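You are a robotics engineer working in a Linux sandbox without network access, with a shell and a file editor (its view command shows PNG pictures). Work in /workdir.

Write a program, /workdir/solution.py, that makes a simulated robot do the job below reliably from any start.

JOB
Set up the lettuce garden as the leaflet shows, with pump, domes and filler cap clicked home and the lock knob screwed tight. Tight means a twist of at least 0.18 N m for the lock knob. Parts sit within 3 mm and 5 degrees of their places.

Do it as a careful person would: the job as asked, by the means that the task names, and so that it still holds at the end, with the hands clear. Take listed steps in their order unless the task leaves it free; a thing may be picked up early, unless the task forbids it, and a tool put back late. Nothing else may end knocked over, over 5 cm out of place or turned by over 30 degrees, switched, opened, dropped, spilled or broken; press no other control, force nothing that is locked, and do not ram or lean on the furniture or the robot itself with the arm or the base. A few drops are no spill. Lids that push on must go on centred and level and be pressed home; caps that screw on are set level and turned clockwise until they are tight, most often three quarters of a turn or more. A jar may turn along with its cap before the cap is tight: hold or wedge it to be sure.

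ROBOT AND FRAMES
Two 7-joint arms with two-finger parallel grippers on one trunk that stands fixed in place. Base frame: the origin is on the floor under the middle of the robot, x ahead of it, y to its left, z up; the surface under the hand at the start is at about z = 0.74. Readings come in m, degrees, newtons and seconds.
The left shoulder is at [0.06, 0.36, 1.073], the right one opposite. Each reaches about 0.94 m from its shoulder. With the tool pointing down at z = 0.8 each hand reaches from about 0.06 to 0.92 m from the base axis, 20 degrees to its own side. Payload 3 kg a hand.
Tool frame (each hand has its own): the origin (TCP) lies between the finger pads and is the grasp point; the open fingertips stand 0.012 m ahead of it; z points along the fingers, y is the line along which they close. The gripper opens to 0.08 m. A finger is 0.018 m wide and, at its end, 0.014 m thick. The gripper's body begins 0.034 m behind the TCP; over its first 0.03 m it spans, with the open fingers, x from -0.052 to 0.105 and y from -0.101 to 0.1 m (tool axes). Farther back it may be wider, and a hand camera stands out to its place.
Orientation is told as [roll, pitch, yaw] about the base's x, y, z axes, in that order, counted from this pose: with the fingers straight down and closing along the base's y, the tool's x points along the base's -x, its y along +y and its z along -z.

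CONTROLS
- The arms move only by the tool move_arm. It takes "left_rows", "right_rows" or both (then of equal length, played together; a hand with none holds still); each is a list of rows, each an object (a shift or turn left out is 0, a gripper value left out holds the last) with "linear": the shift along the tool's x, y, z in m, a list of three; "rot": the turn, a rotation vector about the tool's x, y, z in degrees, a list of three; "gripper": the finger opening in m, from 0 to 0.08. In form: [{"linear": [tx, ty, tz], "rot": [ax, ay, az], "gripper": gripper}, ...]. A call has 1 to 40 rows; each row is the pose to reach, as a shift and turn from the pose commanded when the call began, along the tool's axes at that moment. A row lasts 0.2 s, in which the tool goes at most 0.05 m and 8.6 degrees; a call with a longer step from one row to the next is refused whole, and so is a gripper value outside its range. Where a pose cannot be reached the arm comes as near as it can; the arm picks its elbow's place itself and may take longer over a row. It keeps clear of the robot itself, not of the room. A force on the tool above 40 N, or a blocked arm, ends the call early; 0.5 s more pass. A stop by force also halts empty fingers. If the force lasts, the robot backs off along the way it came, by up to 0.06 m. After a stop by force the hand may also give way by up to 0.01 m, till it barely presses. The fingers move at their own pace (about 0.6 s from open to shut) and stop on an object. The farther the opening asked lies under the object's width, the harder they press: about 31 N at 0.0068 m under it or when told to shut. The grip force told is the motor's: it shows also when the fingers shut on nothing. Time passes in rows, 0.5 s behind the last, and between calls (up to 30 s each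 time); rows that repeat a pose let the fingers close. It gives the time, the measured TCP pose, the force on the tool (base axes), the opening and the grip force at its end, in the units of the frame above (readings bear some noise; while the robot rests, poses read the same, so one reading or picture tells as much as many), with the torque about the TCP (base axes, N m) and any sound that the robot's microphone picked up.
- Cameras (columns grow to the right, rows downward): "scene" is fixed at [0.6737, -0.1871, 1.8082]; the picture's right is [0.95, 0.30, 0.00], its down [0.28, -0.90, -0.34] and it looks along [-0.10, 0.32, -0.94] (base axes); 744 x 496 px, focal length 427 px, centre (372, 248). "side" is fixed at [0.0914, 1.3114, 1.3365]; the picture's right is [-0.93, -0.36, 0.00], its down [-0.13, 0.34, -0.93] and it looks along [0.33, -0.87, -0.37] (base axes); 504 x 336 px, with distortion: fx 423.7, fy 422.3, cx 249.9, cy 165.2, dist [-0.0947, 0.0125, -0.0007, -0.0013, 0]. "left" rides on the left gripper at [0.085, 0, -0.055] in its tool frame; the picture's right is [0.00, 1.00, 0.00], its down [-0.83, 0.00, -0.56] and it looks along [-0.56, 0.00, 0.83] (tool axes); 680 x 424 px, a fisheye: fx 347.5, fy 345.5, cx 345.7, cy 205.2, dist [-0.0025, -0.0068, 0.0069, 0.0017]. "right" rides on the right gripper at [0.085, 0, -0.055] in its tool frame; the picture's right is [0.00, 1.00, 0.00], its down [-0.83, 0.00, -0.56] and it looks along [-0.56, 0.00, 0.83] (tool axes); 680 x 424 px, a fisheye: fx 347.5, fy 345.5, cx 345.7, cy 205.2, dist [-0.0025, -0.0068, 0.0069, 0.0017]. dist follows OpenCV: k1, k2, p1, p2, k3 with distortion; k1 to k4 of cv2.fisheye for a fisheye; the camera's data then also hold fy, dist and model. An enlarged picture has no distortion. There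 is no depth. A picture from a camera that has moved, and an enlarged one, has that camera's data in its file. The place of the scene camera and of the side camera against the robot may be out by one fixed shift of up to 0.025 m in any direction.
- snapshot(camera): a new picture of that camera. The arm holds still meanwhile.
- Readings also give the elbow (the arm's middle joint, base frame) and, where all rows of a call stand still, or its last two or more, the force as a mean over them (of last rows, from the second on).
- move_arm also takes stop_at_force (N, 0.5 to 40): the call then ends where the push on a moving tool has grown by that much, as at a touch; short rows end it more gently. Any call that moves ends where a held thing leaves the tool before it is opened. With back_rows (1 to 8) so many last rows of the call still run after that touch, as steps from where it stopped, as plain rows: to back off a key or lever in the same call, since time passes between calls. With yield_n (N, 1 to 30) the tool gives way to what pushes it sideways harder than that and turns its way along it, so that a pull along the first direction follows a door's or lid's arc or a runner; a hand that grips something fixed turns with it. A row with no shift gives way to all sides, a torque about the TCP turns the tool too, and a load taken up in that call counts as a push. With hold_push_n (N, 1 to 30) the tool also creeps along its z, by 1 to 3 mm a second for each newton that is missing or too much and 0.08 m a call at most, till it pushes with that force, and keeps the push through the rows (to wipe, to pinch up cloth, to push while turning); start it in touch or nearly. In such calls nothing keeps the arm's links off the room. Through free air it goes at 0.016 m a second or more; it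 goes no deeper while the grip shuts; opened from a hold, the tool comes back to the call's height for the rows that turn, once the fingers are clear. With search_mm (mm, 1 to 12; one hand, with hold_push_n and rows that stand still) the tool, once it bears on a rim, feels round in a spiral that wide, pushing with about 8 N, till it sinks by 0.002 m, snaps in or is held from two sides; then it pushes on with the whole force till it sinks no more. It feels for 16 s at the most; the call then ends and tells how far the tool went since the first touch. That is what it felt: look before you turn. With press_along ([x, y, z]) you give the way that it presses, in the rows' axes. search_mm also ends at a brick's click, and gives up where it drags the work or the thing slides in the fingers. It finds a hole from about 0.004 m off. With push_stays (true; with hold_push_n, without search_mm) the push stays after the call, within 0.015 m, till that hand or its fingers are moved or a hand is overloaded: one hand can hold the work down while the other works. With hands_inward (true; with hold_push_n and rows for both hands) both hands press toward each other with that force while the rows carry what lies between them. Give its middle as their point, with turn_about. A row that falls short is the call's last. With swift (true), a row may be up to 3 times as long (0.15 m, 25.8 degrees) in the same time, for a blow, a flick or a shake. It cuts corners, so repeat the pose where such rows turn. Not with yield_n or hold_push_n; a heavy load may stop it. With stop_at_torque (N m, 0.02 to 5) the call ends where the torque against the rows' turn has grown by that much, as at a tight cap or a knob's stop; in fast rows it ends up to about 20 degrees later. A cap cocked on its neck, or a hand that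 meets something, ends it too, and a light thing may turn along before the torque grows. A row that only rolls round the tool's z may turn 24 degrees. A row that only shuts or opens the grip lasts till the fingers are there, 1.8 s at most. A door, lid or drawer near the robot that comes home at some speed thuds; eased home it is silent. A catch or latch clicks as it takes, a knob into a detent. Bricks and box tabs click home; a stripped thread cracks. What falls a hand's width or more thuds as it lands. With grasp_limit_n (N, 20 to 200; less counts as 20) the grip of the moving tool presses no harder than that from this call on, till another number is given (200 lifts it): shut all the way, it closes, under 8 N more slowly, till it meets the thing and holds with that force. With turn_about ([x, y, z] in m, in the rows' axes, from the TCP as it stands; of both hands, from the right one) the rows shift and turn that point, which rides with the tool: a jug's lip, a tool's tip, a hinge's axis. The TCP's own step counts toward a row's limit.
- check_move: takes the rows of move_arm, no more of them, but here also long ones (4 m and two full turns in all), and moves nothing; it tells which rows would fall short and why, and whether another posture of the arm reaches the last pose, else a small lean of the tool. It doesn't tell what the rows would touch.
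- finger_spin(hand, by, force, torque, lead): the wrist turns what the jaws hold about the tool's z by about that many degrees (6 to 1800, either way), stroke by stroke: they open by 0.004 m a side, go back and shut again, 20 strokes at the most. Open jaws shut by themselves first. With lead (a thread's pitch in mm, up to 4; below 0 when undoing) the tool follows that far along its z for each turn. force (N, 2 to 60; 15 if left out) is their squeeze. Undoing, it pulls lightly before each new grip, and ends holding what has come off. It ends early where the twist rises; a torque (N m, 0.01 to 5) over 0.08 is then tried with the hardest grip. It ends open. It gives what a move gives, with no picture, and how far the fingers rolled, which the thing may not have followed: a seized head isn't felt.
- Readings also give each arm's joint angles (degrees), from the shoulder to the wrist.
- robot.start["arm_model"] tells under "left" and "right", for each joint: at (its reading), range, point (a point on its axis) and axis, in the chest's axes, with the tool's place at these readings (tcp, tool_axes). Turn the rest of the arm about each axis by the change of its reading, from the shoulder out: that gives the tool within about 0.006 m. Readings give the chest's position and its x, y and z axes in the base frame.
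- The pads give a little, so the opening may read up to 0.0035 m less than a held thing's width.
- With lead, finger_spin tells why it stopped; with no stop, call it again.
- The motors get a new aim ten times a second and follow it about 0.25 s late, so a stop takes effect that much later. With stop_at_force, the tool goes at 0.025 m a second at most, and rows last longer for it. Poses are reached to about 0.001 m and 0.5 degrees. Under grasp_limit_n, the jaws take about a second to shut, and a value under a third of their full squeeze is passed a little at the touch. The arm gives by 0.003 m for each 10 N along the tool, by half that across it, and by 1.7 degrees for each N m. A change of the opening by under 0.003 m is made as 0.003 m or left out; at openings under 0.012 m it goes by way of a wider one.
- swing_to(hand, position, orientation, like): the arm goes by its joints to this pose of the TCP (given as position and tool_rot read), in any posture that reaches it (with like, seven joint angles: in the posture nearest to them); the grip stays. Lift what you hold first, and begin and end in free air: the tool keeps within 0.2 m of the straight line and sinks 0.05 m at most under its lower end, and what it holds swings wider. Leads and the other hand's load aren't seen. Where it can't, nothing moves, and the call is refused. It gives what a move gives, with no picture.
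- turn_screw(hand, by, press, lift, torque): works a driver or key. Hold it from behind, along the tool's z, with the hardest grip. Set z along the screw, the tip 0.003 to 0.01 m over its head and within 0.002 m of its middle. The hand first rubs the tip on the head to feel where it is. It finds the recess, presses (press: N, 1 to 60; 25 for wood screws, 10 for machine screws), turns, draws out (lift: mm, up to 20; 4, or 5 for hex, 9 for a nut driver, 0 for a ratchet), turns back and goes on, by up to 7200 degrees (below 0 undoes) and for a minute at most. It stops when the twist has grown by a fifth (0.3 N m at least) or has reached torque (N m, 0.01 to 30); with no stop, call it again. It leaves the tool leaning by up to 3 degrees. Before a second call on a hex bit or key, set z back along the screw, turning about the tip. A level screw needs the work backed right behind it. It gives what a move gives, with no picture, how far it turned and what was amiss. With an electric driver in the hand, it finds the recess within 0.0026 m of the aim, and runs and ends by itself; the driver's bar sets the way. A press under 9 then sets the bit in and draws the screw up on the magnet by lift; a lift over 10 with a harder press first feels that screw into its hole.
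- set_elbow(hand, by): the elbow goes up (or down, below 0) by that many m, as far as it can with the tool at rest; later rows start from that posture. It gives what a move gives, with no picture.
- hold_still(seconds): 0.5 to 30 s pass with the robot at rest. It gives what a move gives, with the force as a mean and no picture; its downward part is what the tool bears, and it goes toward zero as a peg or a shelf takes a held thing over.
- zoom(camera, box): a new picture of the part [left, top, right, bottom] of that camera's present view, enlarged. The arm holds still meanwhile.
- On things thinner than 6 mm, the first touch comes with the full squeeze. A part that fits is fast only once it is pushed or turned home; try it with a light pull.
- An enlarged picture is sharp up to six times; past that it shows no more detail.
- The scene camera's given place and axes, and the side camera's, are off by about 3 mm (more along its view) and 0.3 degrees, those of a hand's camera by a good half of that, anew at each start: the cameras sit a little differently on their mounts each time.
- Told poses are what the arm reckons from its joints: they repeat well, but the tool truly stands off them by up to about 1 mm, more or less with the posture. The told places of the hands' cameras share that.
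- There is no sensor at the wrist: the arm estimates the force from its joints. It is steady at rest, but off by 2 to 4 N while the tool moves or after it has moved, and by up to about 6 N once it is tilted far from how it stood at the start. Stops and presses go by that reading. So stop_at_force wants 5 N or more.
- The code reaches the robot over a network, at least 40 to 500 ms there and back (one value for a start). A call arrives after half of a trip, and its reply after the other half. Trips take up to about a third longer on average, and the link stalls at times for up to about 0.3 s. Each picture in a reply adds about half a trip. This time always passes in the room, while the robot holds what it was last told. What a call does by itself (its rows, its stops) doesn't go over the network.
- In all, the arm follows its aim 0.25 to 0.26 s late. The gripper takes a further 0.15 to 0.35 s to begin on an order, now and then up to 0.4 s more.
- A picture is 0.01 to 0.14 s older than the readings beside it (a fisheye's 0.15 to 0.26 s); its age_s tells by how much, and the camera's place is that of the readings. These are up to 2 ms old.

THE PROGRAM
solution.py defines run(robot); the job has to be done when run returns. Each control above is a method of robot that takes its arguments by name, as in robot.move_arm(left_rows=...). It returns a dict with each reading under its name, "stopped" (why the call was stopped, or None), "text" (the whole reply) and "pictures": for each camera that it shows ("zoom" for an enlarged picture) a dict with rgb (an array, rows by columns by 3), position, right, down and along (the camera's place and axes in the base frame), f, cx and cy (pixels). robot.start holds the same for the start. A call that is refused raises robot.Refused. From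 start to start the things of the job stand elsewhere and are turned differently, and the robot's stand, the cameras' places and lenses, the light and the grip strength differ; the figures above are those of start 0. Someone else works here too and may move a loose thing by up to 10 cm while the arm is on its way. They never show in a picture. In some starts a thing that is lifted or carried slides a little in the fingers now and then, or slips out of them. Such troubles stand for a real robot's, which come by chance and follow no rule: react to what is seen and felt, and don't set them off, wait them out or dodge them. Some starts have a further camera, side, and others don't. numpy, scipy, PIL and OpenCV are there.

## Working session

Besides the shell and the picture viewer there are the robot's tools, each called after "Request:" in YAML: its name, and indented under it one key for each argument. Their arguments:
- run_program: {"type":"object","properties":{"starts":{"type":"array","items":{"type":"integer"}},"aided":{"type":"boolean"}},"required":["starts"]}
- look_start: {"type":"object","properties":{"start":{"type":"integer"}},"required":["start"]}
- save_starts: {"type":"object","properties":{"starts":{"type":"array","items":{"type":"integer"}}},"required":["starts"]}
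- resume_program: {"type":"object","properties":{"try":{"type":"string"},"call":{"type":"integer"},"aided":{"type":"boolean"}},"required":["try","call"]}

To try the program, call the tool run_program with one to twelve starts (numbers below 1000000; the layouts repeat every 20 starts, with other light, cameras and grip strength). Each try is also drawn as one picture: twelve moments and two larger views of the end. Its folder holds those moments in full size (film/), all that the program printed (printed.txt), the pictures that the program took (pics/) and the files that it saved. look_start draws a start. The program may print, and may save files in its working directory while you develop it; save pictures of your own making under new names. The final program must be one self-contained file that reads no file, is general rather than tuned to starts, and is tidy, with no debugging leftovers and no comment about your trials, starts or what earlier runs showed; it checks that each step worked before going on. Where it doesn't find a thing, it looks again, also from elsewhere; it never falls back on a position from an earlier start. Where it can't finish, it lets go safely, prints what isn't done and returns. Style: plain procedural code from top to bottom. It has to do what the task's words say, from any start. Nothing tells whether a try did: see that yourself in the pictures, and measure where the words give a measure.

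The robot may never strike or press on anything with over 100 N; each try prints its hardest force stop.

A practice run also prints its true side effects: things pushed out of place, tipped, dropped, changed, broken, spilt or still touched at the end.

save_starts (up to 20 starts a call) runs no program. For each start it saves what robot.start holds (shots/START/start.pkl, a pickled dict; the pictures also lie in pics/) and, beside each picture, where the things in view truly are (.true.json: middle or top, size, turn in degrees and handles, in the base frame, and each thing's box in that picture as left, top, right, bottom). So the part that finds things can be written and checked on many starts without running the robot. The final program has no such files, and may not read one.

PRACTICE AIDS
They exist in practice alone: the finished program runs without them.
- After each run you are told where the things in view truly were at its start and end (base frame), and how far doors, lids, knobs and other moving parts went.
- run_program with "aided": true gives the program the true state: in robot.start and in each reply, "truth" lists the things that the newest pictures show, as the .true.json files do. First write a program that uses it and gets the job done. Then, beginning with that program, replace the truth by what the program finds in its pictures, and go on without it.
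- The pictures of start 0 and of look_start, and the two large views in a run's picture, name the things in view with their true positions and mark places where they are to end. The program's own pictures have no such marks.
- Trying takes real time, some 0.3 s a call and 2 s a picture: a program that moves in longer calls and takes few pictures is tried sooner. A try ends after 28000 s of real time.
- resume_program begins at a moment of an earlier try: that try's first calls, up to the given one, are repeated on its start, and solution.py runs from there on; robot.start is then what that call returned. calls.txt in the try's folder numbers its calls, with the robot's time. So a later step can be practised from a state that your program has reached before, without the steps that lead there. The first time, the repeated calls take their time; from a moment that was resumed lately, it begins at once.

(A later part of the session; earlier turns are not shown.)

```bash
cd /workdir; cat src/c_fit.py src/d_arm.py
```

```text
# ---------------------------------------------------------------- seeing

CACHE_BYTES = 45e6
SIGHT_STEPS = np.r_[1:8:1.0, 8:50:3.0, 50:150:5.0]


def project(view, points, camera=None):
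    seen = carry(inv(view.camera if camera is None else camera), points)
    return seen[..., :2] / seen[..., 2:] * view.f + view.centre


def in_picture(view, pixels, margin=6):
    (height, width), columns, rows = view.rgb.shape[:2], pixels[..., 0], pixels[..., 1]
    return (columns > margin) & (columns < width - 1 - margin) & (rows > margin) & (rows < height - 1 - margin)


def pixels_per_mm(view, point):
    return view.f * MM / norm(point - view.camera[:3, 3])


def shrunk(view, scale):
    """The picture at a smaller scale, in tones that make edges in shadow as strong as lit ones."""
    small = cv2.resize(view.rgb.astype(np.float32), None, fx=scale, fy=scale, interpolation=cv2.INTER_AREA)
    return 100 * np.log(small + 25)


def sample(image, pixels):
    return cv2.remap(image, pixels.astype(np.float32), None, cv2.INTER_LINEAR, borderMode=cv2.BORDER_REPLICATE)


def unhidden(view, points, hiding):
    """Which of the points no (shape, pose, margin) in hiding covers in this view."""
    clear = np.ones(len(points), bool)
    toward = unit(view.camera[:3, 3] - points)
    for shape, pose, margin in hiding:
        starts, ways = (points - pose[:3, 3])[clear] @ pose[:3, :3] / MM, toward[clear] @ pose[:3, :3]
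        steps = np.maximum(-(starts * ways).sum(1) - 100, 0) + SIGHT_STEPS[:, None]
        sight = starts.T[:, None] + ways.T[:, None] * steps
        clear[clear] = depth_in(shape, np.moveaxis(sight, 0, -1)).max(0) < margin
    return clear


def visible_outline(view, shape, pose, step, others=()):
    """The outline that neither the fingers nor other (shape, pose) pairs hide, in the shape's axes and in metres."""
    points, ways = outline(shape, carry(inv(pose), view.camera[:3, 3]) / MM, step)
    placed = carry(pose, points * MM)
    shown = abs((unit(view.camera[:3, 3] - placed) * (ways @ pose[:3, :3].T)).sum(1)) < 0.97
    shown[shown] = unhidden(view, placed[shown], [(shape, pose, 0.12), (fingers(view.opening), view.tool, -0.6),
                                                  *[(other, place, -0.6) for other, place in others]])
    return points[shown] * MM, ways[shown]


def edge_maps(view, scale):
    """For eight directions, how clearly an edge runs that way at each pixel, from 0 to 255."""
    tones = cv2.GaussianBlur(shrunk(view, scale), (0, 0), 0.7)
    across, down = (cv2.Sobel(tones, -1, 1 - k, k) / 8 for k in (0, 1))
    angles = np.arange(8, dtype=np.float32) * np.pi / 8
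    slopes = np.array([np.sqrt(np.square(down * np.cos(a) - across * np.sin(a)) @ np.ones(3, np.float32)) for a in angles])
    slopes = np.maximum(slopes - np.roll(slopes, 4, axis=0), 0)
    return np.array([cv2.GaussianBlur(255 * s / (s + 4), (0, 0), 0.8) for s in slopes], np.uint8)


def soft_tones(view, _):
    return cv2.GaussianBlur(shrunk(view, 1), (0, 0), 0.9)


def cached(view, maker, key):
    """maker(view, key), kept while it is among the last few that were asked for."""
    entry = state.cache.pop((view.number, key), None)
    state.cache[view.number, key] = entry = maker(view, key) if entry is None else entry
    while sum(each.nbytes for each in state.cache.values()) > CACHE_BYTES:
        del state.cache[next(iter(state.cache))]
    return entry


def support(view, points, ways, pose, shifts, spacing):
    """How well edges bear out an outline at each of many shifts of its pose, from 0 to 1."""
    if len(points) < 8:
        return np.zeros(len(shifts))
    scale = min(1, 2 * MM / spacing / pixels_per_mm(view, pose[:3, 3]))
    maps = cached(view, edge_maps, 2 ** (np.round(2 * np.log2(scale)) / 2))
    placed = carry(pose, points)
    tangents = project(view, placed + ways @ pose[:3, :3].T * 1e-4) - project(view, placed)
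    directions = np.round(np.arctan2(tangents[:, 1], tangents[:, 0]) / (np.pi / 8)).astype(int) % 8
    seen, moves = carry(inv(view.camera), placed), shifts @ view.camera[:3, :3]
    x, y, z = (np.add.outer(moves[:, k], seen[:, k], dtype=np.float32) for k in range(3))
    columns, rows = (((along / z * view.f + centre + 0.5) * (maps.shape[2] / view.rgb.shape[1])).astype(np.int32)
                     for along, centre in zip((x, y), view.centre.tolist()))
    inside = (columns > 0) & (columns < maps.shape[2] - 1) & (rows > 0) & (rows < maps.shape[1] - 1)
    found = maps.take((directions * maps.shape[1] + rows) * maps.shape[2] + columns, mode="clip") * inside
    return found.sum(1) / 255 / np.maximum(inside.sum(1), 0.7 * len(points))


def nearest_edges(view, points, ways, reach):
    """Looks across an outline for edges, reach pixels each way: their places, normals and strengths."""
    tones = cached(view, soft_tones, "tones")
    pixels = project(view, points)
    tangents = unit(project(view, points + ways * 1e-4) - pixels)
    normals = tangents[:, ::-1] * [-1, 1]
    steps = np.arange(-reach - 2, reach + 3)
    profiles = np.mean([sample(tones, (pixels + tangents * k)[:, None] + normals[:, None] * steps[:, None])
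                        for k in (-4, -2, 0, 2, 4)], axis=0)
    slopes = norm(profiles[:, 2:] - profiles[:, :-2], axis=2) / 2
    before, slope, after, steps = slopes[:, :-2], slopes[:, 1:-1], slopes[:, 2:], steps[2:-2]
    merit = (slope >= before) * (slope > after) * slope / (slope + 5) * np.exp(-(steps / reach) ** 2)
    best = (np.arange(len(points)), merit.argmax(1))
    bend = np.minimum(before[best] - 2 * slope[best] + after[best], -1e-6)
    shifts = steps[best[1]] + np.clip((before[best] - after[best]) / bend / 2, -0.5, 0.5)
    edges = pixels + normals * shifts[:, None]
    ends = sample(tones, edges[:, None] + tangents[:, None] * np.array([[-1.5], [1.5]]))
    strength = np.maximum(slope[best] - norm(ends[:, 0] - ends[:, 1], axis=1) / 2, 0) * (merit[best] > 0)
    return edges, normals, strength ** 2 / (strength ** 2 + 2)


def fit(views, shape, pose, leeway, others=(), reaches=(3, 2, 1.2, 0.7, 0.5), about=None, mount_leeway=(1e-4,) * 6):
    """Fits a shape's pose, and if asked the camera's mount, to the edges in the views.

    leeway tells how far the pose may be off, in mm along and degrees round the axes of about. The
    result's quality is the share of the visible outline that lies on an edge, in the view where that is least.
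    """
    def changed(by):
        return about @ nudged(np.eye(4), by[:6]) @ inv(about) @ pose

    about = frame(pose[:3, 3]) if about is None else about
    mounts = [inv(view.tool) @ view.camera for view in views]
    prior = np.diag(np.r_[leeway, mount_leeway] ** -2.0)
    change, quality = np.zeros(12), 0.0
    for reach in reaches:
        placed, misses, slopes, weights, bands = changed(change), [], [], [], []
        for view, mount in zip(views, mounts):
            view.camera = view.tool @ nudged(mount, change[6:])
            scale = pixels_per_mm(view, placed[:3, 3])
            points, ways = visible_outline(view, shape, placed, max(0.8, 5 / scale), others)
            inside = in_picture(view, project(view, carry(placed, points)))
            if inside.sum() < 8:
                continue
            points, ways, band = points[inside], ways[inside], max(3, round(reach * scale))
            edges, normals, strengths = nearest_edges(view, carry(placed, points), ways @ placed[:3, :3].T, band)
            tried = np.array([((project(view, carry(changed(x), points), view.tool @ nudged(mount, x[6:]))
                                - edges) * normals).sum(1) for x in change + np.vstack([np.zeros(12), np.eye(12) / 100])])
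            misses.append(tried[0])
            slopes.append((tried[1:] - tried[0]).T * 100)
            weights.append(strengths)
            bands.append(np.full(len(points), max(0.8, band / 3.5, scale / 4.5)))
        if not misses:
            break
        ends = np.cumsum([len(each) for each in misses])[:-1]
        misses, slopes, weights, bands = map(np.concatenate, (misses, slopes, weights, bands))
        step = np.zeros(12)
        for _ in range(8):
            trust = weights / (1 + ((misses + slopes @ step) / bands) ** 2) ** 2
            step = -np.linalg.solve(slopes.T @ (slopes * trust[:, None]) + prior,
                                    slopes.T @ (trust * misses) + prior @ change)
        change += step
        quality = min(map(np.mean, np.split(weights * (abs(misses + slopes @ step) < 1.5 * bands), ends)))
    return NS(pose=changed(change), mount=nudged(mounts[0], change[6:]), quality=quality)


# ---------------------------------------------------------------- arms

CAMERA = frame([0.085, 0, -0.055], spin([0, -34.2, 0]) @ spin([0, 0, 90]))
WRIST_MIDDLE = {"left": -45.0, "right": 45.0}
WRIST_PLAY = 148.0
ARM_SPAN = 0.703
ARM_LINKS = np.array([0.3266, 0.3928])
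WRIST_OFFSET = 0.088
WRIST = np.array([0, 0, -0.207])


def command(name, **arguments):
    try:
        state.reading = getattr(state.robot, name)(**arguments)
    except state.robot.Refused as refusal:
        raise Trouble(f"the robot refused a call: {refusal}") from None
    state.heard += " ".join(text for text in state.reading["text"].splitlines() if text.startswith("heard"))
    return state.reading


def tool(hand):
    return frame(state.reading[hand + "_position"], euler(*state.reading[hand + "_tool_rot"]) @ TOOL_DOWN)


def opening(hand):
    return state.reading[hand + "_grip_width"]


def pointing_down(position, yaw, pitch=0.0):
    return frame(position, euler(0, pitch, yaw) @ TOOL_DOWN)


def shoulder(hand):
    start = state.robot.start
    return np.array(start["chest position"]) + start["arm_model"][hand]["point"][0]


def bearing(hand, position):
    return heading(position - shoulder(hand))


def wrist_angles(hand, pose):
    """Roll, pitch and yaw of a tool pose, with the yaw unwound into the wrist's range."""
    angles = Rotation.from_matrix(pose[:3, :3] @ TOOL_DOWN).as_euler("xyz", degrees=True)
    middle = bearing(hand, pose[:3, 3]) + WRIST_MIDDLE[hand]
    angles[2] = middle + wrapped(angles[2] - middle)
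    return angles


def overreach(hand, pose):
    """How far the wrist would lie beyond the arm's comfortable span."""
    wrist = carry(pose, WRIST) - shoulder(hand)
    axial = wrist @ pose[:3, 2]
    return np.hypot(axial, norm(wrist - axial * pose[:3, 2]) - WRIST_OFFSET) - ARM_SPAN


def reachable(hand, pose):
    twist = wrist_angles(hand, pose)[2] - bearing(hand, pose[:3, 3]) - WRIST_MIDDLE[hand]
    return overreach(hand, pose) <= 0 and abs(twist) <= WRIST_PLAY


def within_reach(hand, pose):
    """The pose, drawn toward the shoulder as far as is needed to reach it."""
    inward = unit((shoulder(hand) - pose[:3, 3]) * [1, 1, 0])
    while overreach(hand, pose) > 0:
        pose = frame(pose[:3, 3] + inward * 0.004, pose[:3, :3])
    return pose


def row(start, pose):
    step = inv(start) @ pose
    return {"linear": step[:3, 3].tolist(), "rot": Rotation.from_matrix(step[:3, :3]).as_rotvec(degrees=True).tolist()}


def course(hand, start, goal, pace):
    """Poses on the straight way between two poses, eased at both ends, with the wrist turning the way it can go."""
    here, there = wrist_angles(hand, start), wrist_angles(hand, goal)
    shift, turn = goal[:3, 3] - start[:3, 3], there - here
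    count = int(np.ceil(max(norm(shift) / pace, norm(turn) / 7.5, 1)))
    weights = np.r_[0.4, np.ones(count), 0.4] if count > 1 else np.ones(1)
    return [frame(start[:3, 3] + shift * share, euler(*(here + turn * share)) @ TOOL_DOWN)
            for share in np.cumsum(weights) / weights.sum()]


def move(hand, goal, pace=0.04, gripper=None, **options):
    """A straight move, pace metres to a row. Tells why it was stopped, or None."""
    for _ in range(4):
        start = tool(hand)
        poses = course(hand, start, goal, pace)
        poses, rest = (poses, []) if len(poses) <= 24 else (poses[:22], poses[22:])
        rows = [row(start, pose) for pose in poses]
        if gripper is not None:
            rows[0]["gripper"] = gripper
        stopped = command("move_arm", **{hand + "_rows": rows}, **options)["stopped"]
        if stopped or not rest:
            return stopped


def arm_angles(hand, pose):
    """With the elbow straight up: the arm's bearing and the slopes of its two links, in radians."""
    wrist = carry(pose, WRIST) - shoulder(hand)
    out, up = norm(wrist[:2]) - WRIST_OFFSET, wrist[2]
    span = min(np.hypot(out, up), ARM_SPAN)
    bends = np.arccos((ARM_LINKS ** 2 + span ** 2 - ARM_LINKS[::-1] ** 2) / (2 * ARM_LINKS * span))
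    return np.r_[np.arctan2(wrist[1], wrist[0]), np.arctan2(up, out) + bends * [1, -1]]


def arc(hand, start, goal):
    """Poses on the way that a swing takes."""
    ends = [np.r_[arm_angles(hand, pose), wrist_angles(hand, pose)] for pose in (start, goal)]
    for ahead, *slopes, roll, pitch, yaw in np.linspace(*ends, 20):
        out, up = ARM_LINKS @ np.cos(slopes) + WRIST_OFFSET, ARM_LINKS @ np.sin(slopes)
        wrist = shoulder(hand) + [out * np.cos(ahead), out * np.sin(ahead), up]
        yield frame(wrist, euler(roll, pitch, yaw) @ TOOL_DOWN) @ frame(-WRIST)


def swing(hand, goal):
    """Goes by the joints, so that the elbow stays upright and clear of what stands beside the robot."""
    ahead, upper, fore = np.degrees(arm_angles(hand, goal))
    roll, pitch, yaw = wrist_angles(hand, goal)
    side = np.sign(WRIST_MIDDLE[hand])
    like = np.array([side * ahead, 75.4 - upper, 0, 26.7 + upper - fore, 0, 77.9 + fore, side * (ahead - yaw)])
    try:
        return command("swing_to", hand=hand, position=goal[:3, 3].tolist(), like=like.tolist(),
                       orientation=np.array([roll, pitch, wrapped(yaw)]).tolist())["stopped"]
    except Trouble as refusal:
        note("swing", refusal)
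        return move(hand, goal)


def set_fingers(hand, width, **options):
    return command("move_arm", **{hand + "_rows": [{"gripper": width}]}, **options)


def look(hand, points, margin):
    """An enlarged picture from the hand's camera that shows the points and a margin round them."""
    command("hold_still", seconds=0.5)
    lens = state.robot.start["pictures"][hand]
    height, width = lens["rgb"].shape[:2]
    seen = carry(inv(tool(hand) @ CAMERA), np.atleast_2d(points))
    off_axis = np.arctan2(norm(seen[:, :2], axis=1), seen[:, 2])[:, None]
    pixels = [lens["cx"], lens["cy"]] + unit(seen[:, :2]) * off_axis * lens["f"]
    spread = np.arctan(margin / norm(seen, axis=1))[:, None] * lens["f"]
    low, high = (pixels - spread).min(0), (pixels + spread).max(0)
    half = np.clip((high - low).max() / 2, 45, height / 2)
    centre = np.clip((low + high) / 2, half, [width - half, height - half])
    box = [int(edge) for edge in np.r_[centre - half, centre + half]]
    picture = state.robot.zoom(camera=hand, box=box)["pictures"]["zoom"]
    axes = Rotation.from_matrix(np.array([picture["right"], picture["down"], picture["along"]]).T).as_matrix()
    pose = frame(tool(hand)[:3, 3], axes @ CAMERA[:3, :3].T)
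    state.pictures += 1
    return NS(number=state.pictures, tool=pose, camera=pose @ state.mount.get(hand, CAMERA), opening=opening(hand),
              aim=np.atleast_2d(points).mean(0), radius=margin, rgb=picture["rgb"], f=picture["f"],
              centre=np.array([picture["cx"], picture["cy"]]))


def viewpoint(hand, point, distance, yaw, pitch=0.0):
    """The tool pose from which the camera sees a point clear of the fingers."""
    turn = euler(0, pitch, yaw) @ TOOL_DOWN
    sight = turn @ np.array([-0.4, 0, 0.917])
    return within_reach(hand, frame(point - sight * distance - turn @ CAMERA[:3, 3], turn))
```

```bash
cd /workdir; cat src/e_find.py src/f_plan.py
```

```text
# ---------------------------------------------------------------- finding

def ring(radius, z):
    return [(radius * np.cos(a), radius * np.sin(a), z) for a in np.arange(8) * np.pi / 4]


def looks(colours, radius, top, period=0, middle=(0, 0), foot=0, witnesses=0, crisp=0.45):
    """How a standing part looks, in mm and degrees.

    colours tells where which colours show. period is the turn after which the outline repeats (0 if it is round)
    and foot how much of it a holder may hide. witnesses is how many views have to agree on a part that has no
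    colour of its own, and crisp the least quality of a true fit from close by.
    """
    return NS(colours=colours, radius=radius, top=top, period=period, middle=np.array([*middle, 0]) * MM, foot=foot,
              witnesses=witnesses, crisp=crisp)


LOOKS = {
    "base": looks({"pale": ring(40, 85)}, 120, 85, period=180, crisp=0.38),
    "deck": looks({"green": ring(20, 0)}, 115, 20, period=180),
    "hood": looks({"green": ring(6, 27)}, 110, 27, period=180, middle=(0, -74.2)),
    "post": looks({"any": [(0, 0, 100)]}, 20, 231, period=90, foot=32, witnesses=2),
    "cap": looks({"orange": ring(4, 24) + ring(11, 10)}, 15, 24),
    "gauge": looks({"blue": ring(3, 82)}, 10, 84, foot=28),
    "knob": looks({"green": ring(9, 26)}, 15, 26, crisp=0.28),
    "pump": looks({"dark": ring(9, 36)}, 22, 48, period=180),
    "basket": looks({"dark": ring(15, 52)}, 19, 55, foot=12),
    "plug": looks({"brown": ring(9, 55), "leafy": ring(3, 70)}, 12, 70, foot=12, crisp=0.38),
    "dome": looks({"clear": ring(9, 28)}, 18, 36, crisp=0.38),
}
COUNTS = {"basket": 4, "plug": 4, "dome": 4}
FLOORS = {"base": TABLE, "deck": TRAY + 6 * MM}
LARGE = ("base", "deck", "hood")
TELLTALES = {
    "base": [block(14.1, 14.1, 80, 85, *SOCKET), *rectangle(11.3, 11.3, 85, *SOCKET)],
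    "deck": [block(30, 50, -6, 0, drawn=False), bore(6.12, -6, 0, *GAUGE_HOLE), bore(10.8, -6, 0, *CAP_HOLE)],
    "hood": [block(16.2, 16.2, 14, 19), *rectangle(6.1, 6.1, 19)],
}


def ramp(values, none, full):
    return np.clip((values - none) / (full - none), 0, 1).astype(np.float32)


def colour_map(view, colour):
    """How well each pixel matches a colour, from 0 to 1, whatever the light."""
    tones = np.log(cv2.GaussianBlur(view.rgb.astype(np.float32), (0, 0), 1.5) + 10)
    red, green, blue = np.moveaxis(tones, 2, 0)

    def around(channel):
        small = cv2.resize(channel, None, fx=0.125, fy=0.125, interpolation=cv2.INTER_AREA)
        span = 2 * int(min(4.5 * pixels_per_mm(view, view.camera[:3, 3] * [1, 1, 0] + UP * TRAY), 20)) + 1
        return cv2.resize(median_filter(small, span), channel.shape[::-1])

    return {
        "green": lambda: ramp(green - np.maximum(red, blue), 0.08, 0.2),
        "leafy": lambda: ramp(green - blue, 0.15, 0.35) * ramp(green - red, -0.12, -0.02),
        "orange": lambda: ramp(red - green, 0.2, 0.35) * ramp(red - blue, 0.6, 0.85),
        "blue": lambda: ramp(blue - red, 0.2, 0.4) * ramp(green - red, 0.05, 0.2),
        "brown": lambda: ramp(red - blue, 0.05, 0.25) * ramp(np.percentile(red, 75) - red, 0.1, 0.4),
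        "dark": lambda: ramp(np.percentile(blue, 85) - tones.max(2), 0.15, 0.5),
        "pale": lambda: ramp(red - blue, 0.45, 0.3) * ramp((red + blue) / 2 - green, 0.08, 0.04)
                        * ramp(green - np.maximum(red, blue), 0.15, 0.08) * ramp(green, 4.0, 4.4),
        "clear": lambda: ramp(green - red - around(green - red), 0.02, 0.08) * ramp(green - np.maximum(red, blue), 0.2, 0.1),
        "any": lambda: np.ones_like(red),
    }[colour]().astype(np.float16)


def colour_share(view, kind, middles):
    """How well the part's colours show if it stands with its middle at these points, from 0 to 1."""
    def shows(colour, points):
        pixels = project(view, points)
        inside = in_picture(view, pixels)
        columns, rows = (pixels.T * inside).round().astype(int)
        return cached(view, colour_map, colour)[rows, columns].astype(float) * inside

    shares = [sum(shows(colour, middles + mark) for mark in np.array(marks) * MM) / len(marks)
              for colour, marks in LOOKS[kind].colours.items()]
    return np.minimum(shares[0], 3 * shares[-1])


def sketch(shape, spacing):
    """The shape without the printed lines that a search this coarse cannot tell apart."""
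    return [piece for piece in shape if spacing < 1.6 * MM or not getattr(piece, "printed", False)]


def home_in(view, shape, pose, spacing, axes, pivot, turn, others=()):
    """Searches ever more finely round a pose: along the first two axes, and turned about the third."""
    grid = np.array([a * axes[0] + b * axes[1] for a in range(-3, 4) for b in range(-3, 4)])
    while spacing > 0.5 * MM:
        step = max(1.5 * spacing / MM, 7 / pixels_per_mm(view, pivot))
        points, ways = visible_outline(view, sketch(shape, spacing), pose, step, others)
        turned = [frame(pivot, spin(axes[2] * turn * k)) @ frame(-pivot) @ pose for k in (range(-2, 3) if turn else [0])]
        scores = np.array([support(view, points, ways, each, grid * spacing, spacing) for each in turned])
        which, where = np.unravel_index((scores - 0.002 * norm(grid, axis=1)).argmax(), scores.shape)
        pose, pivot = frame(grid[where] * spacing) @ turned[which], pivot + grid[where] * spacing
        spacing, turn = spacing / 2, turn / 2
    return pose


def middle_of(kind, pose):
    return carry(pose, LOOKS[kind].middle)


def half_turned(kind, pose):
    return pose @ upright(2 * LOOKS[kind].middle, 180)


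def holder(kind, pose):
    return [([block(13, 13, 0, LOOKS[kind].foot)], pose)] if LOOKS[kind].foot else []


def sighting(view, kind, pose, spacing, others=()):
    """Pins down a standing part near a pose, and rates how sure that is and how much of it shows."""
    part, shape, foot = LOOKS[kind], SHAPES[kind], holder(kind, pose)
    turn = np.degrees(spacing / MM / part.radius) if part.period else 0
    pose = home_in(view, shape, pose, spacing, np.eye(3), middle_of(kind, pose), turn, [*others, *foot])
    found = fit([view], shape, pose, [2, 2, 0.3, 0.01, 0.01, 2 if part.period else 0.01], [*others, *foot],
                reaches=(1.5, 1, 0.7, 0.5))
    colour = colour_share(view, kind, middle_of(kind, found.pose)[None])[0]
    whole, _ = visible_outline(view, shape, pose, part.radius / 8, foot)
    shown = carry(pose, whole)
    shown = in_picture(view, project(view, shown)) & unhidden(view, shown, [(s, p, 0) for s, p in others])
    return NS(pose=found.pose, quality=found.quality, score=found.quality * min(1, 0.2 + colour),
              shown=shown.sum() / (len(shown) + 1))


def scan(view, kind, spots, spacing):
    """How well a view bears out a standing part with its middle at each of the spots, and at which yaw."""
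    part, shape = LOOKS[kind], sketch(SHAPES[kind], spacing)
    shares, scores, yaws = colour_share(view, kind, spots), np.zeros(len(spots)), np.zeros(len(spots))
    tiles = np.floor(spots[:, :2] / 0.07) @ [1, 100] * (kind not in LARGE)
    for tile in np.unique(tiles[shares > 0.4]):
        members = np.flatnonzero((tiles == tile) & (shares > 0.4))
        middle = spots[members].mean(0)
        for turns, yaw in enumerate(np.arange(0, max(part.period, 1), 5 if kind in LARGE else 22.5)):
            pose = upright(middle, yaw) @ frame(-part.middle)
            if turns == 0 or kind not in LARGE:
                seen_from = upright([*view.camera[:2, 3], middle[2]]) if kind in LARGE else pose
                points, ways = visible_outline(view, shape, seen_from, 1.5 * spacing / MM)
            rated = support(view, points, ways, pose, spots[members] - middle, spacing) * (1 + shares[members])
            yaws[members[rated > scores[members]]] = yaw
            scores[members] = np.maximum(scores[members], rated)
    return scores, yaws


def hunt(views, kind, floor, known):
    """Yields the likeliest poses of a part that stands at a height, clear of the known things. All views vote."""
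    part = LOOKS[kind]
    spacing = np.clip(part.radius / 6, 2, 7) * MM
    bounds = np.array([view.aim[:2] + side * min(1.2 * view.radius, 0.26) for view in views for side in (-1, 1)])
    lines = map(np.arange, bounds.min(0), bounds.max(0), [spacing] * 2)
    spots = np.stack(np.meshgrid(*lines, floor), axis=-1, dtype=np.float32)[:, :, 0]
    votes, voters, best, yaws, witness = np.zeros((5, *spots.shape[:2]), np.float32)
    for index, view in enumerate(views):
        seen = norm(spots - view.aim, axis=-1) < 1.6 * view.radius
        seen[seen] = in_picture(view, project(view, spots[seen] + UP * min(part.top, 100) * MM), 15)
        scores, turns = np.zeros((2, *seen.shape), np.float32)
        scores[seen], turns[seen] = scan(view, kind, spots[seen], spacing)
        votes, voters = votes + maximum_filter(scores, 3) * seen, voters + seen
        yaws[scores > best], witness[scores > best], best = turns[scores > best], index, np.maximum(scores, best)
    votes = votes / np.maximum(voters + 0.3, part.witnesses) + 0.1 * best
    if part.witnesses:
        votes -= 0.9 * median_filter(votes, 11)
    for thing in known:
        votes[covers(thing, spots)] = 0
    while votes.max() > 0.1:
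        peak = np.unravel_index(votes.argmax(), votes.shape)
        pose = upright(spots[peak], yaws[peak]) @ frame(-part.middle)
        yield sighting(views[int(witness[peak])], kind, pose, spacing).pose
        votes[norm(spots - spots[peak], axis=-1) < min(1.5 * part.radius, 40) * MM] = 0


def covers(thing, points, margin=0.0):
    """Whether points lie within a thing's outline as seen from above."""
    inside = (carry(inv(thing.pose), points) - LOOKS[thing.kind].middle)[..., :2] / MM
    half = {"base": (105, 60), "deck": (101, 56), "hood": (100, 45)}.get(thing.kind)
    if half:
        return (abs(inside) < np.add(half, margin)).all(-1)
    return norm(inside, axis=-1) < LOOKS[thing.kind].radius + margin


def neighbours(things, point, radius=0.1):
    return [(SHAPES[thing.kind], thing.pose) for thing in things if covers(thing, point, radius / MM)]


def rating(views, kind, pose, known):
    """A part at a pose, scored by all views that show the place; proof tells how well its telltale features show."""
    middle = middle_of(kind, pose) + UP * min(LOOKS[kind].top, 100) * MM
    views = [view for view in views if in_picture(view, project(view, middle), 15)]
    checks = [sighting(view, kind, pose, 1.5 * MM, neighbours(known, middle)) for view in views]
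    weights = np.array([check.shown for check in checks]) ** 3
    proof = sum(weight * fit([view], TELLTALES[kind], check.pose, [0.1] * 3 + [0.01] * 3, reaches=(1,)).quality
                for view, check, weight in zip(views, checks, weights) if kind in TELLTALES)
    score = weights @ [check.score for check in checks] / max(weights.sum() + 0.1, LOOKS[kind].witnesses)
    if checks:
        pose = max(checks, key=lambda check: check.score * check.shown).pose
    return NS(kind=kind, pose=pose, host=None, seat=None, sure=True, doubts=0, score=score, proof=proof)


def stocktake(views, kind, floor, count, known):
    """Up to count standing parts of a kind, clear of the known things, that the views agree on."""
    rated, found = [], []
    for pose in islice(hunt(views, kind, floor, known), 6 if kind in LARGE else 40 if LOOKS[kind].witnesses else 20):
        poses = [pose, half_turned(kind, pose)] if kind in TELLTALES else [pose]
        rated.append(max((rating(views, kind, each, known) for each in poses), key=lambda each: each.proof))
        if sum(each.score > 0.6 for each in rated[:-1]) >= count:
            break
    for thing in sorted(rated, key=lambda each: -each.score):
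        taken = any(covers(other, middle_of(kind, thing.pose), 5) for other in known + found)
        if len(found) < count and thing.score > 0.42 + 0.06 * LOOKS[kind].witnesses and not taken:
            found.append(thing)
    return found

# ---------------------------------------------------------------- planning

def handling(grip, width, entry, push, squeeze=30, yaws=range(0, 360, 15), symmetry=15, leans=(0, 12, -12, 24, -24),
             short=0.0, clicks=False, peek=None):
    """How a part is handled, in mm, newtons and degrees.

    grip is where the fingers take it and width how wide it is there. entry is how far it travels from the rim of
    its place to its seat, and short how much of that it slides by itself because the fingers cannot follow.
    A part that hides its place is first held aside: peek is the place's x and y in the tool's axes and the height.
    """
    return NS(grip=np.array(grip) * MM, width=width * MM, entry=entry * MM, push=push, squeeze=squeeze, yaws=yaws,
              symmetry=symmetry, leans=leans, short=short * MM, flat=len(yaws) <= 4, clicks=clicks, peek=peek)


HANDLING = {
    "pump": handling((0, 0, 50.8), 8, 10, 25, squeeze=60, symmetry=180, leans=(0,), clicks=True),
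    "deck": handling((0, 0, 16), 43.5, 6, 8, squeeze=60, yaws=(90, 270), symmetry=360, leans=(0, 10, 20),
                     peek=(80, 0, 100)),
    "cap": handling((0, 0, 23.5), 16, 7, 22, squeeze=50, clicks=True),
    "gauge": handling((0, 0, 74), 14, 55, 6),
    "basket": handling((0, 0, 54.5), 38, 40, 6),
    "plug": handling((0, 0, 60), 22.5, 51, 0, squeeze=20, short=5),
    "dome": handling((0, 0, 24), 36.3, 3, 20, squeeze=25, clicks=True),
    "post": handling((0, 0, 199), 18, 60, 10, squeeze=60, yaws=range(0, 360, 90), symmetry=90, leans=(0, 12, 24, 33)),
    "hood": handling((0, -71.3, 26), 22, 30.5, 8, squeeze=60, yaws=(270, 90), symmetry=360, leans=(0, 10, 20),
                     peek=(65, 40, 55)),
    "knob": handling((0, 0, 24), 29.6, 5.5, 5, leans=(0,)),
}
PARKING = {"left": [0.38, 0.42, 1.13], "right": [0.38, -0.38, 1.13]}
GAPE = 14 * MM
KNOB_TRAVEL = 6
KNOB_TWIST = 0.3
ATTEMPTS = 7
HAND_CORNERS = np.array([[x, y, piece.high[2]] for piece in HAND_BODY for x in (piece.low[0], piece.high[0])
                         for y in (piece.low[1], piece.high[1])]) * MM
FOREARM = [box([-50, -120, -65], [250, 120, 300])]


def all_but(*left_out):
    return [thing for thing in state.things if not any(thing is each for each in left_out)]


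def obstacles(*left_out):
    return np.vstack([np.empty((0, 3)), *[carry(thing.pose, HULLS[thing.kind]) for thing in all_but(*left_out)]])


def room(shape, pose, points):
    """The distance from a shape to the nearest of the points, in mm."""
    return -depth_in(shape, carry(inv(pose), points) / MM).max(initial=-100)


def clearance(hand, pose, width, points):
    """The room round the fingers, the hand and the forearm at a tool pose, in mm."""
    points = points[norm(points - pose[:3, 3], axis=1) < 0.4]
    wrist = upright(carry(pose, WRIST), bearing(hand, pose[:3, 3]) + 180)
    return min(room(HAND_BODY + fingers(width), pose, points), room(FOREARM, wrist, points),
               (carry(pose, HAND_CORNERS)[:, 2].min() - TRAY - 8 * MM) / MM)


def grip_pose(kind, pose, yaw, lean):
    return pose @ pointing_down(HANDLING[kind].grip, yaw, lean)


def effort(hand, pose, headroom, width, points):
    """How awkward a tool pose is; infinite if it or the way up from it is out of reach, or if it has no room."""
    if not (reachable(hand, pose) and reachable(hand, raised(pose, headroom))):
        return np.inf
    free = clearance(hand, pose, width, points)
    if free < 1:
        return np.inf
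    forward = carry(pose, HAND_CORNERS)[:, 0].max() - pose[0, 3]
    return 100 / min(free, 25) + 40 * forward + 30 * abs(pose[1, 3] - shoulder(hand)[1])


def best_way(thing, goal, leans=()):
    """The easiest way for one hand to take a thing from where it stands to the goal pose, or None."""
    kind, how, points = thing.kind, HANDLING[thing.kind], obstacles(thing)
    best = None
    for hand in HANDS:
        for lean in leans or how.leans:
            if best and best.effort < abs(lean) + 20:
                continue
            ends = []
            for pose, headroom, width in ((thing.pose, 0.1, how.width + GAPE), (goal, how.entry + 0.03, how.width + GAPE / 2)):
                poses = {yaw: grip_pose(kind, pose, yaw, lean) for yaw in how.yaws}
                ends.append([(yaw, effort(hand, at, headroom, width, points), wrist_angles(hand, at)[2])
                             for yaw, at in poses.items()])
            for yaw, taking, first in ends[0]:
                for last_yaw, setting, last in ends[1]:
                    total = taking + setting + abs(lean) + abs(last - first) / 40
                    if (yaw - last_yaw) % how.symmetry == 0 and total < (best.effort if best else np.inf):
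                        best = NS(hand=hand, yaw=yaw, lean=lean, turn=last_yaw - yaw, effort=total)
    return best
```

```bash
cd /workdir; cat src/g_look.py; cat dev/hook.py dev/m_run.py dev/mk.sh dev/ed.py dev/rep.py
```

```text
# ---------------------------------------------------------------- getting about and looking round

SURVEY_LANES = {"left": (0.44, 0.17), "right": (-0.33, -0.08)}
SURVEY_ROUNDS = [[((0.50, 0.71), 0.22, 0, 14), ((0.68,), 0.34, 0, -10)],
                 [((0.50, 0.75), 0.26, 30, 5)], [((0.46, 0.66), 0.26, -25, 20)]]
SEEKING_VIEWS = [(0, 14), (30, -5), (-30, 5), (70, 20)]
CALIBRATION_VIEWS = [(0.24, 0, 0), (0.30, 0, 25), (0.36, 40, 0), (0.24, 90, 0), (0.24, 150, 0)]


def the(kind):
    return next(thing for thing in state.things if thing.kind == kind)


def in_garden(thing):
    return thing.kind == "base" or thing.host is not None


def hiding(thing, *left_out):
    return neighbours(all_but(thing, *left_out), middle_of(thing.kind, thing.pose))


def landmark():
    """The part by which the garden is best found."""
    return next(the(kind) for kind in ("hood", "deck", "base") if in_garden(the(kind)))


def relocate(thing, pose):
    """Notes a thing's new pose; a part of the garden takes the whole garden along."""
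    if in_garden(thing):
        turn = heading((pose @ inv(thing.pose))[:, 0])
        change = upright(pose[:3, 3] * [1, 1, 0], turn) @ frame(thing.pose[:3, 3] * [-1, -1, 0])
        for part in filter(in_garden, all_but(thing)):
            part.pose = change @ part.pose
    thing.pose, thing.sure = pose, True


def confirm(thing, found):
    """Demands a good fit; a little less so of a thing that has been looked for and found again."""
    if found.quality < LOOKS[thing.kind].crisp * max(1 - 0.12 * thing.doubts, 0.6):
        thing.doubts += 1
        (landmark() if in_garden(thing) else thing).sure = False
        raise Trouble(f"the {thing.kind} is not where it was")


def go(hand, goal, by=move, **options):
    stopped = by(hand, goal, **options)
    if stopped:
        raise Trouble(f"the {hand} arm was stopped: {stopped}")


def carrying(hand):
    return state.load if state.load and state.load.hand == hand else None


def travel(hand, goal):
    """Goes up, across at the lowest height that has room for the hand and its load, and down. Empty fingers open."""
    start, load = tool(hand), carrying(hand)
    points = obstacles(state.load and state.load.thing)

    def roomy(pose):
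        return (clearance(hand, pose, opening(hand), points) > 22
                and (not load or room(SHAPES[load.thing.kind], pose @ load.hold, points) > 22))

    for height in max(start[2, 3], goal[2, 3]) + np.arange(0, 0.32, 0.02):
        first, last = (within_reach(hand, raised(pose, height - pose[2, 3])) for pose in (start, goal))
        if all(roomy(pose) for pose in [*arc(hand, first, last), *course(hand, first, last, 0.03)]):
            break
    if height > start[2, 3] + 0.002:
        go(hand, first)
    go(hand, last, by=swing)
    if height > goal[2, 3] + 0.002 or not load and opening(hand) < 0.075:
        go(hand, goal, gripper=None if load else 0.08)


def park(hand):
    if norm(tool(hand)[:3, 3] - PARKING[hand]) > 0.02:
        travel(hand, pointing_down(PARKING[hand], 0))


def glance(hand, point, radius, distance, inward, pitch):
    """A picture of what lies round a point, with the hand turned inward and pitched by so many degrees."""
    park(HANDS[hand == "left"])
    travel(hand, viewpoint(hand, point, distance, inward * np.sign(WRIST_MIDDLE[hand]), pitch))
    return look(hand, point, radius)


def lacking():
    counts = {kind: COUNTS.get(kind, 1) - sum(thing.kind == kind for thing in state.things) for kind in LOOKS}
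    return {kind: count for kind, count in counts.items() if count}


def survey():
    """Looks over the whole table, and again from other sides, until every part is found."""
    views = []
    for sweeps in SURVEY_ROUNDS:
        for hand, (outer, inner) in SURVEY_LANES.items():
            for ahead, radius, inward, pitch in sweeps:
                for spot in [(x, outer, TABLE) for x in ahead] + [(x, inner, TABLE) for x in ahead[::-1]]:
                    views.append(glance(hand, np.array(spot), radius, 0.52, inward, pitch))
        for kind, count in lacking().items():
            state.things += stocktake(views, kind, FLOORS.get(kind, TRAY), count, state.things)
        note("survey", lacking(), " ".join(f"{t.kind}:{t.score:.2f}" for t in state.things))
        if not lacking():
            return
    raise Trouble("not found: " + ", ".join(lacking()))


def seek(thing):
    """Looks for a thing round its last known place. If a loose one is not there, all loose ones are forgotten."""
    kind, middle, views = thing.kind, middle_of(thing.kind, thing.pose), []
    hand = min((each for each in HANDS if not carrying(each)), key=lambda each: norm(shoulder(each) - middle))
    floor = thing.pose[2, 3] if in_garden(thing) else FLOORS.get(kind, TRAY)
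    known = [other for other in all_but(thing, state.load and state.load.thing)
             if not (in_garden(thing) and in_garden(other))]
    size = (LOOKS[kind].radius + LOOKS[kind].top / 2) * MM
    for inward, pitch in SEEKING_VIEWS:
        views.append(glance(hand, np.array([*middle[:2], floor]), 0.11 + size, 0.33 + size, inward, pitch))
        for found in stocktake(views, kind, floor, 1, known) if len(views) > 1 else []:
            note("seek", kind, len(views), found.score, (found.pose - thing.pose)[:3, 3] / MM, err(kind, found.pose))
            reversed_garden = in_garden(thing) and kind == "deck" and found.pose[:, 0] @ thing.pose[:, 0] < 0
            return relocate(thing, half_turned(kind, found.pose) if reversed_garden else found.pose)
    if in_garden(thing):
        raise Trouble("the garden was not found")
    state.things = list(filter(in_garden, state.things))


def calibrate(hand):
    """Finds how a hand's camera truly sits, from pictures of the deck taken from several sides."""
    deck = the("deck")
    views = [glance(hand, deck.pose[:3, 3], 0.12, *each) for each in CALIBRATION_VIEWS]
    start = sighting(views[0], "deck", deck.pose, 3 * MM, hiding(deck)).pose
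    found = fit(views, SHAPES["deck"], start, [4, 4, 1, 0.3, 0.3, 2], hiding(deck),
                reaches=(6, 4, 3, 2, 1.2, 0.7, 0.5), mount_leeway=[2, 2, 2, 0.2, 0.2, 0.2])
    note("calibrated", hand, found.quality, (found.mount - CAMERA)[:3, 3] / MM, err("deck", found.pose))
    confirm(deck, found)
    state.mount[hand] = found.mount
    relocate(deck, found.pose)

import pickle as _pk, time as _tm, traceback as _tb
np.set_printoptions(precision=2, suppress=True, linewidth=200)
_look, _command = look, command
_dev = NS(n=0, calls=0, tag='', save=True, truth=[], log=open('log.txt', 'w', buffering=1), t0=_tm.time())
def _fmt(x):
    if isinstance(x, (float, np.floating)): return '%.3g' % x
    if isinstance(x, NS): return ' '.join(f'{k}={_fmt(v)}' for k, v in vars(x).items() if not isinstance(v, (np.ndarray, NS, list)))
    if isinstance(x, np.ndarray) and abs(x).max() < 1.3 and x.size == 3 and x[2] > .7 and x[0] > .3: return str(x.round(4).tolist())
    return str(x).replace('\n', ' / ')
def note(*a):
    _dev.log.write(f'#{_dev.calls} v{_dev.n} c{_tm.process_time():.0f} ' + ' '.join(map(_fmt, a)) + '\n')
def _true(t):
    n = t['name'].split()[-1]; c = np.array(t['centre']); T = upright([c[0], c[1], t['foot_top_z'][0]], t['yaw'])
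    return n, T @ {'base': offset(0, -14.1), 'deck': offset(0, 0, 6), 'hood': offset(0, 51.2)}.get(n, np.eye(4))
def err(kind, pose):
    c = [(p, t) for t in _dev.truth for n, p in [_true(t)] if n == kind]
    if not c: return 'err -'
    p, t = min(c, key=lambda x: norm((x[0] - pose)[:3, 3]))
    return 'err %s yaw %.0f tilt %s' % (((pose - p)[:3, 3] / MM).round(1), (heading(pose[:, 0]) - t['yaw'] + 45) % 90 - 45 if LOOKS[kind].period else 0, t['tilt']) if norm((pose - p)[:3, 3]) < .04 else 'err -'
def look(hand, point, radius):
    v = _look(hand, point, radius); _dev.n += 1; v.name = f'v{_dev.n:03d}_{[f.name for f in _tb.extract_stack(limit=3) if not f.name.startswith("look")][-1]}'
    if _dev.save:
        cv2.imwrite(v.name + '.jpg', v.rgb[..., ::-1], [cv2.IMWRITE_JPEG_QUALITY, 95, cv2.IMWRITE_JPEG_SAMPLING_FACTOR, cv2.IMWRITE_JPEG_SAMPLING_FACTOR_444])
        _pk.dump({**{k: x for k, x in vars(v).items() if k != 'rgb'}, 'hand': hand, 'things': state.things, 'load': state.load, 'mounts': state.mount, 'truth': _dev.truth, 'calls': _dev.calls}, open(v.name + '.pkl', 'wb'))
    return v
class _Robot:
    def __init__(s, r): s.r, s.start, s.Refused = r, r.start, r.Refused
    def __getattr__(s, name):
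        def call(**kw):
            _dev.calls += 1
            r = getattr(s.r, name)(**kw)
            if r.get('truth') and name == 'zoom': _dev.truth = r['truth']
            if name != 'zoom':
                h = kw.get('hand') or next((x for x in HANDS if x + '_rows' in kw), None)
                o = {k: (len(v) if k.endswith('rows') else v) for k, v in kw.items() if k != 'press_along'}
                rest = ' / '.join(l for l in r['text'].split('\n') if not l.startswith(('left_', 'right_', 'chest', 'time_s')) and 'joints allow' not in l)
                if h: _dev.log.write(f"   .{_dev.calls} t={r['time_s']} {name} {o} p={r[h+'_position']} r={r[h+'_tool_rot']} F={r[h+'_wrist_force']} M={r[h+'_moment']} w={r[h+'_grip_width']} g={r[h+'_grip_force']} E={r[h+'_elbow']} J={[round(a) for a in r[h+'_joint angles']]} STOP={r['stopped']} | {rest}\n")
            return r
        return call

_run = run
def run(robot):
    _pk.dump({k: v for k, v in robot.start.items() if k != 'pictures'}, open('start.pkl', 'wb'))
    try:
        _run(_Robot(robot))
    except Exception:
        note(_tb.format_exc()); print(_tb.format_exc()[-400:])
    note('real', _tm.time() - _dev.t0, 'calls', _dev.calls)
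#!/bin/bash
cd /workdir; cat src/[a-z]_*.py dev/hook.py "$@" > solution.py; python -m py_compile solution.py && wc -l solution.py
def sub(f, a, b):
    f = '/workdir/' + f; s = open(f).read(); assert s.count(a) == 1, (s.count(a), a); open(f, 'w').write(s.replace(a, b))
def between(f, a, z, b):
    f = '/workdir/' + f; s = open(f).read(); i = s.index(a); j = s.index(z, i + 1); open(f, 'w').write(s[:i] + b + s[j:])
"""short report of runs: troubles and outliers"""
import sys, re, glob, os
for d in sys.argv[1:]:
    L = open(d + '/log.txt').read().split('\n'); N = [l for l in L if l and not l.startswith('   .')]
    E = [[float(x) for x in m.group(1).split(',')] for l in L for m in [re.search(r'E=\[([^\]]*)\]', l)] if m]
    q = {}
    for l in N:
        w = l.split()
        if len(w) > 5 and w[3] in ('sight', 'again', 'host', 'placed'): q.setdefault((w[3], w[4]), []).append(float(w[5]))
    low = ' '.join(f'{a}.{k}={min(v):.2f}' for (a, k), v in q.items() if min(v) < (0.33 if k == 'knob' or (a, k) == ('placed', 'plug') else 0.47))
    print('==', os.path.basename(d), N[-1][:60], 'Ey %.3f' % min(e[1] for e in E), 'thud' * any('thud' in l for l in L), low)
    for l in N:
        if re.search(r'TROUBLE|SLID|STOPPED|search|seek|swing|Error|survey \{\'|press \w+ 30|lying', l) or l.startswith(' '): print('  ', l[:150])
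```

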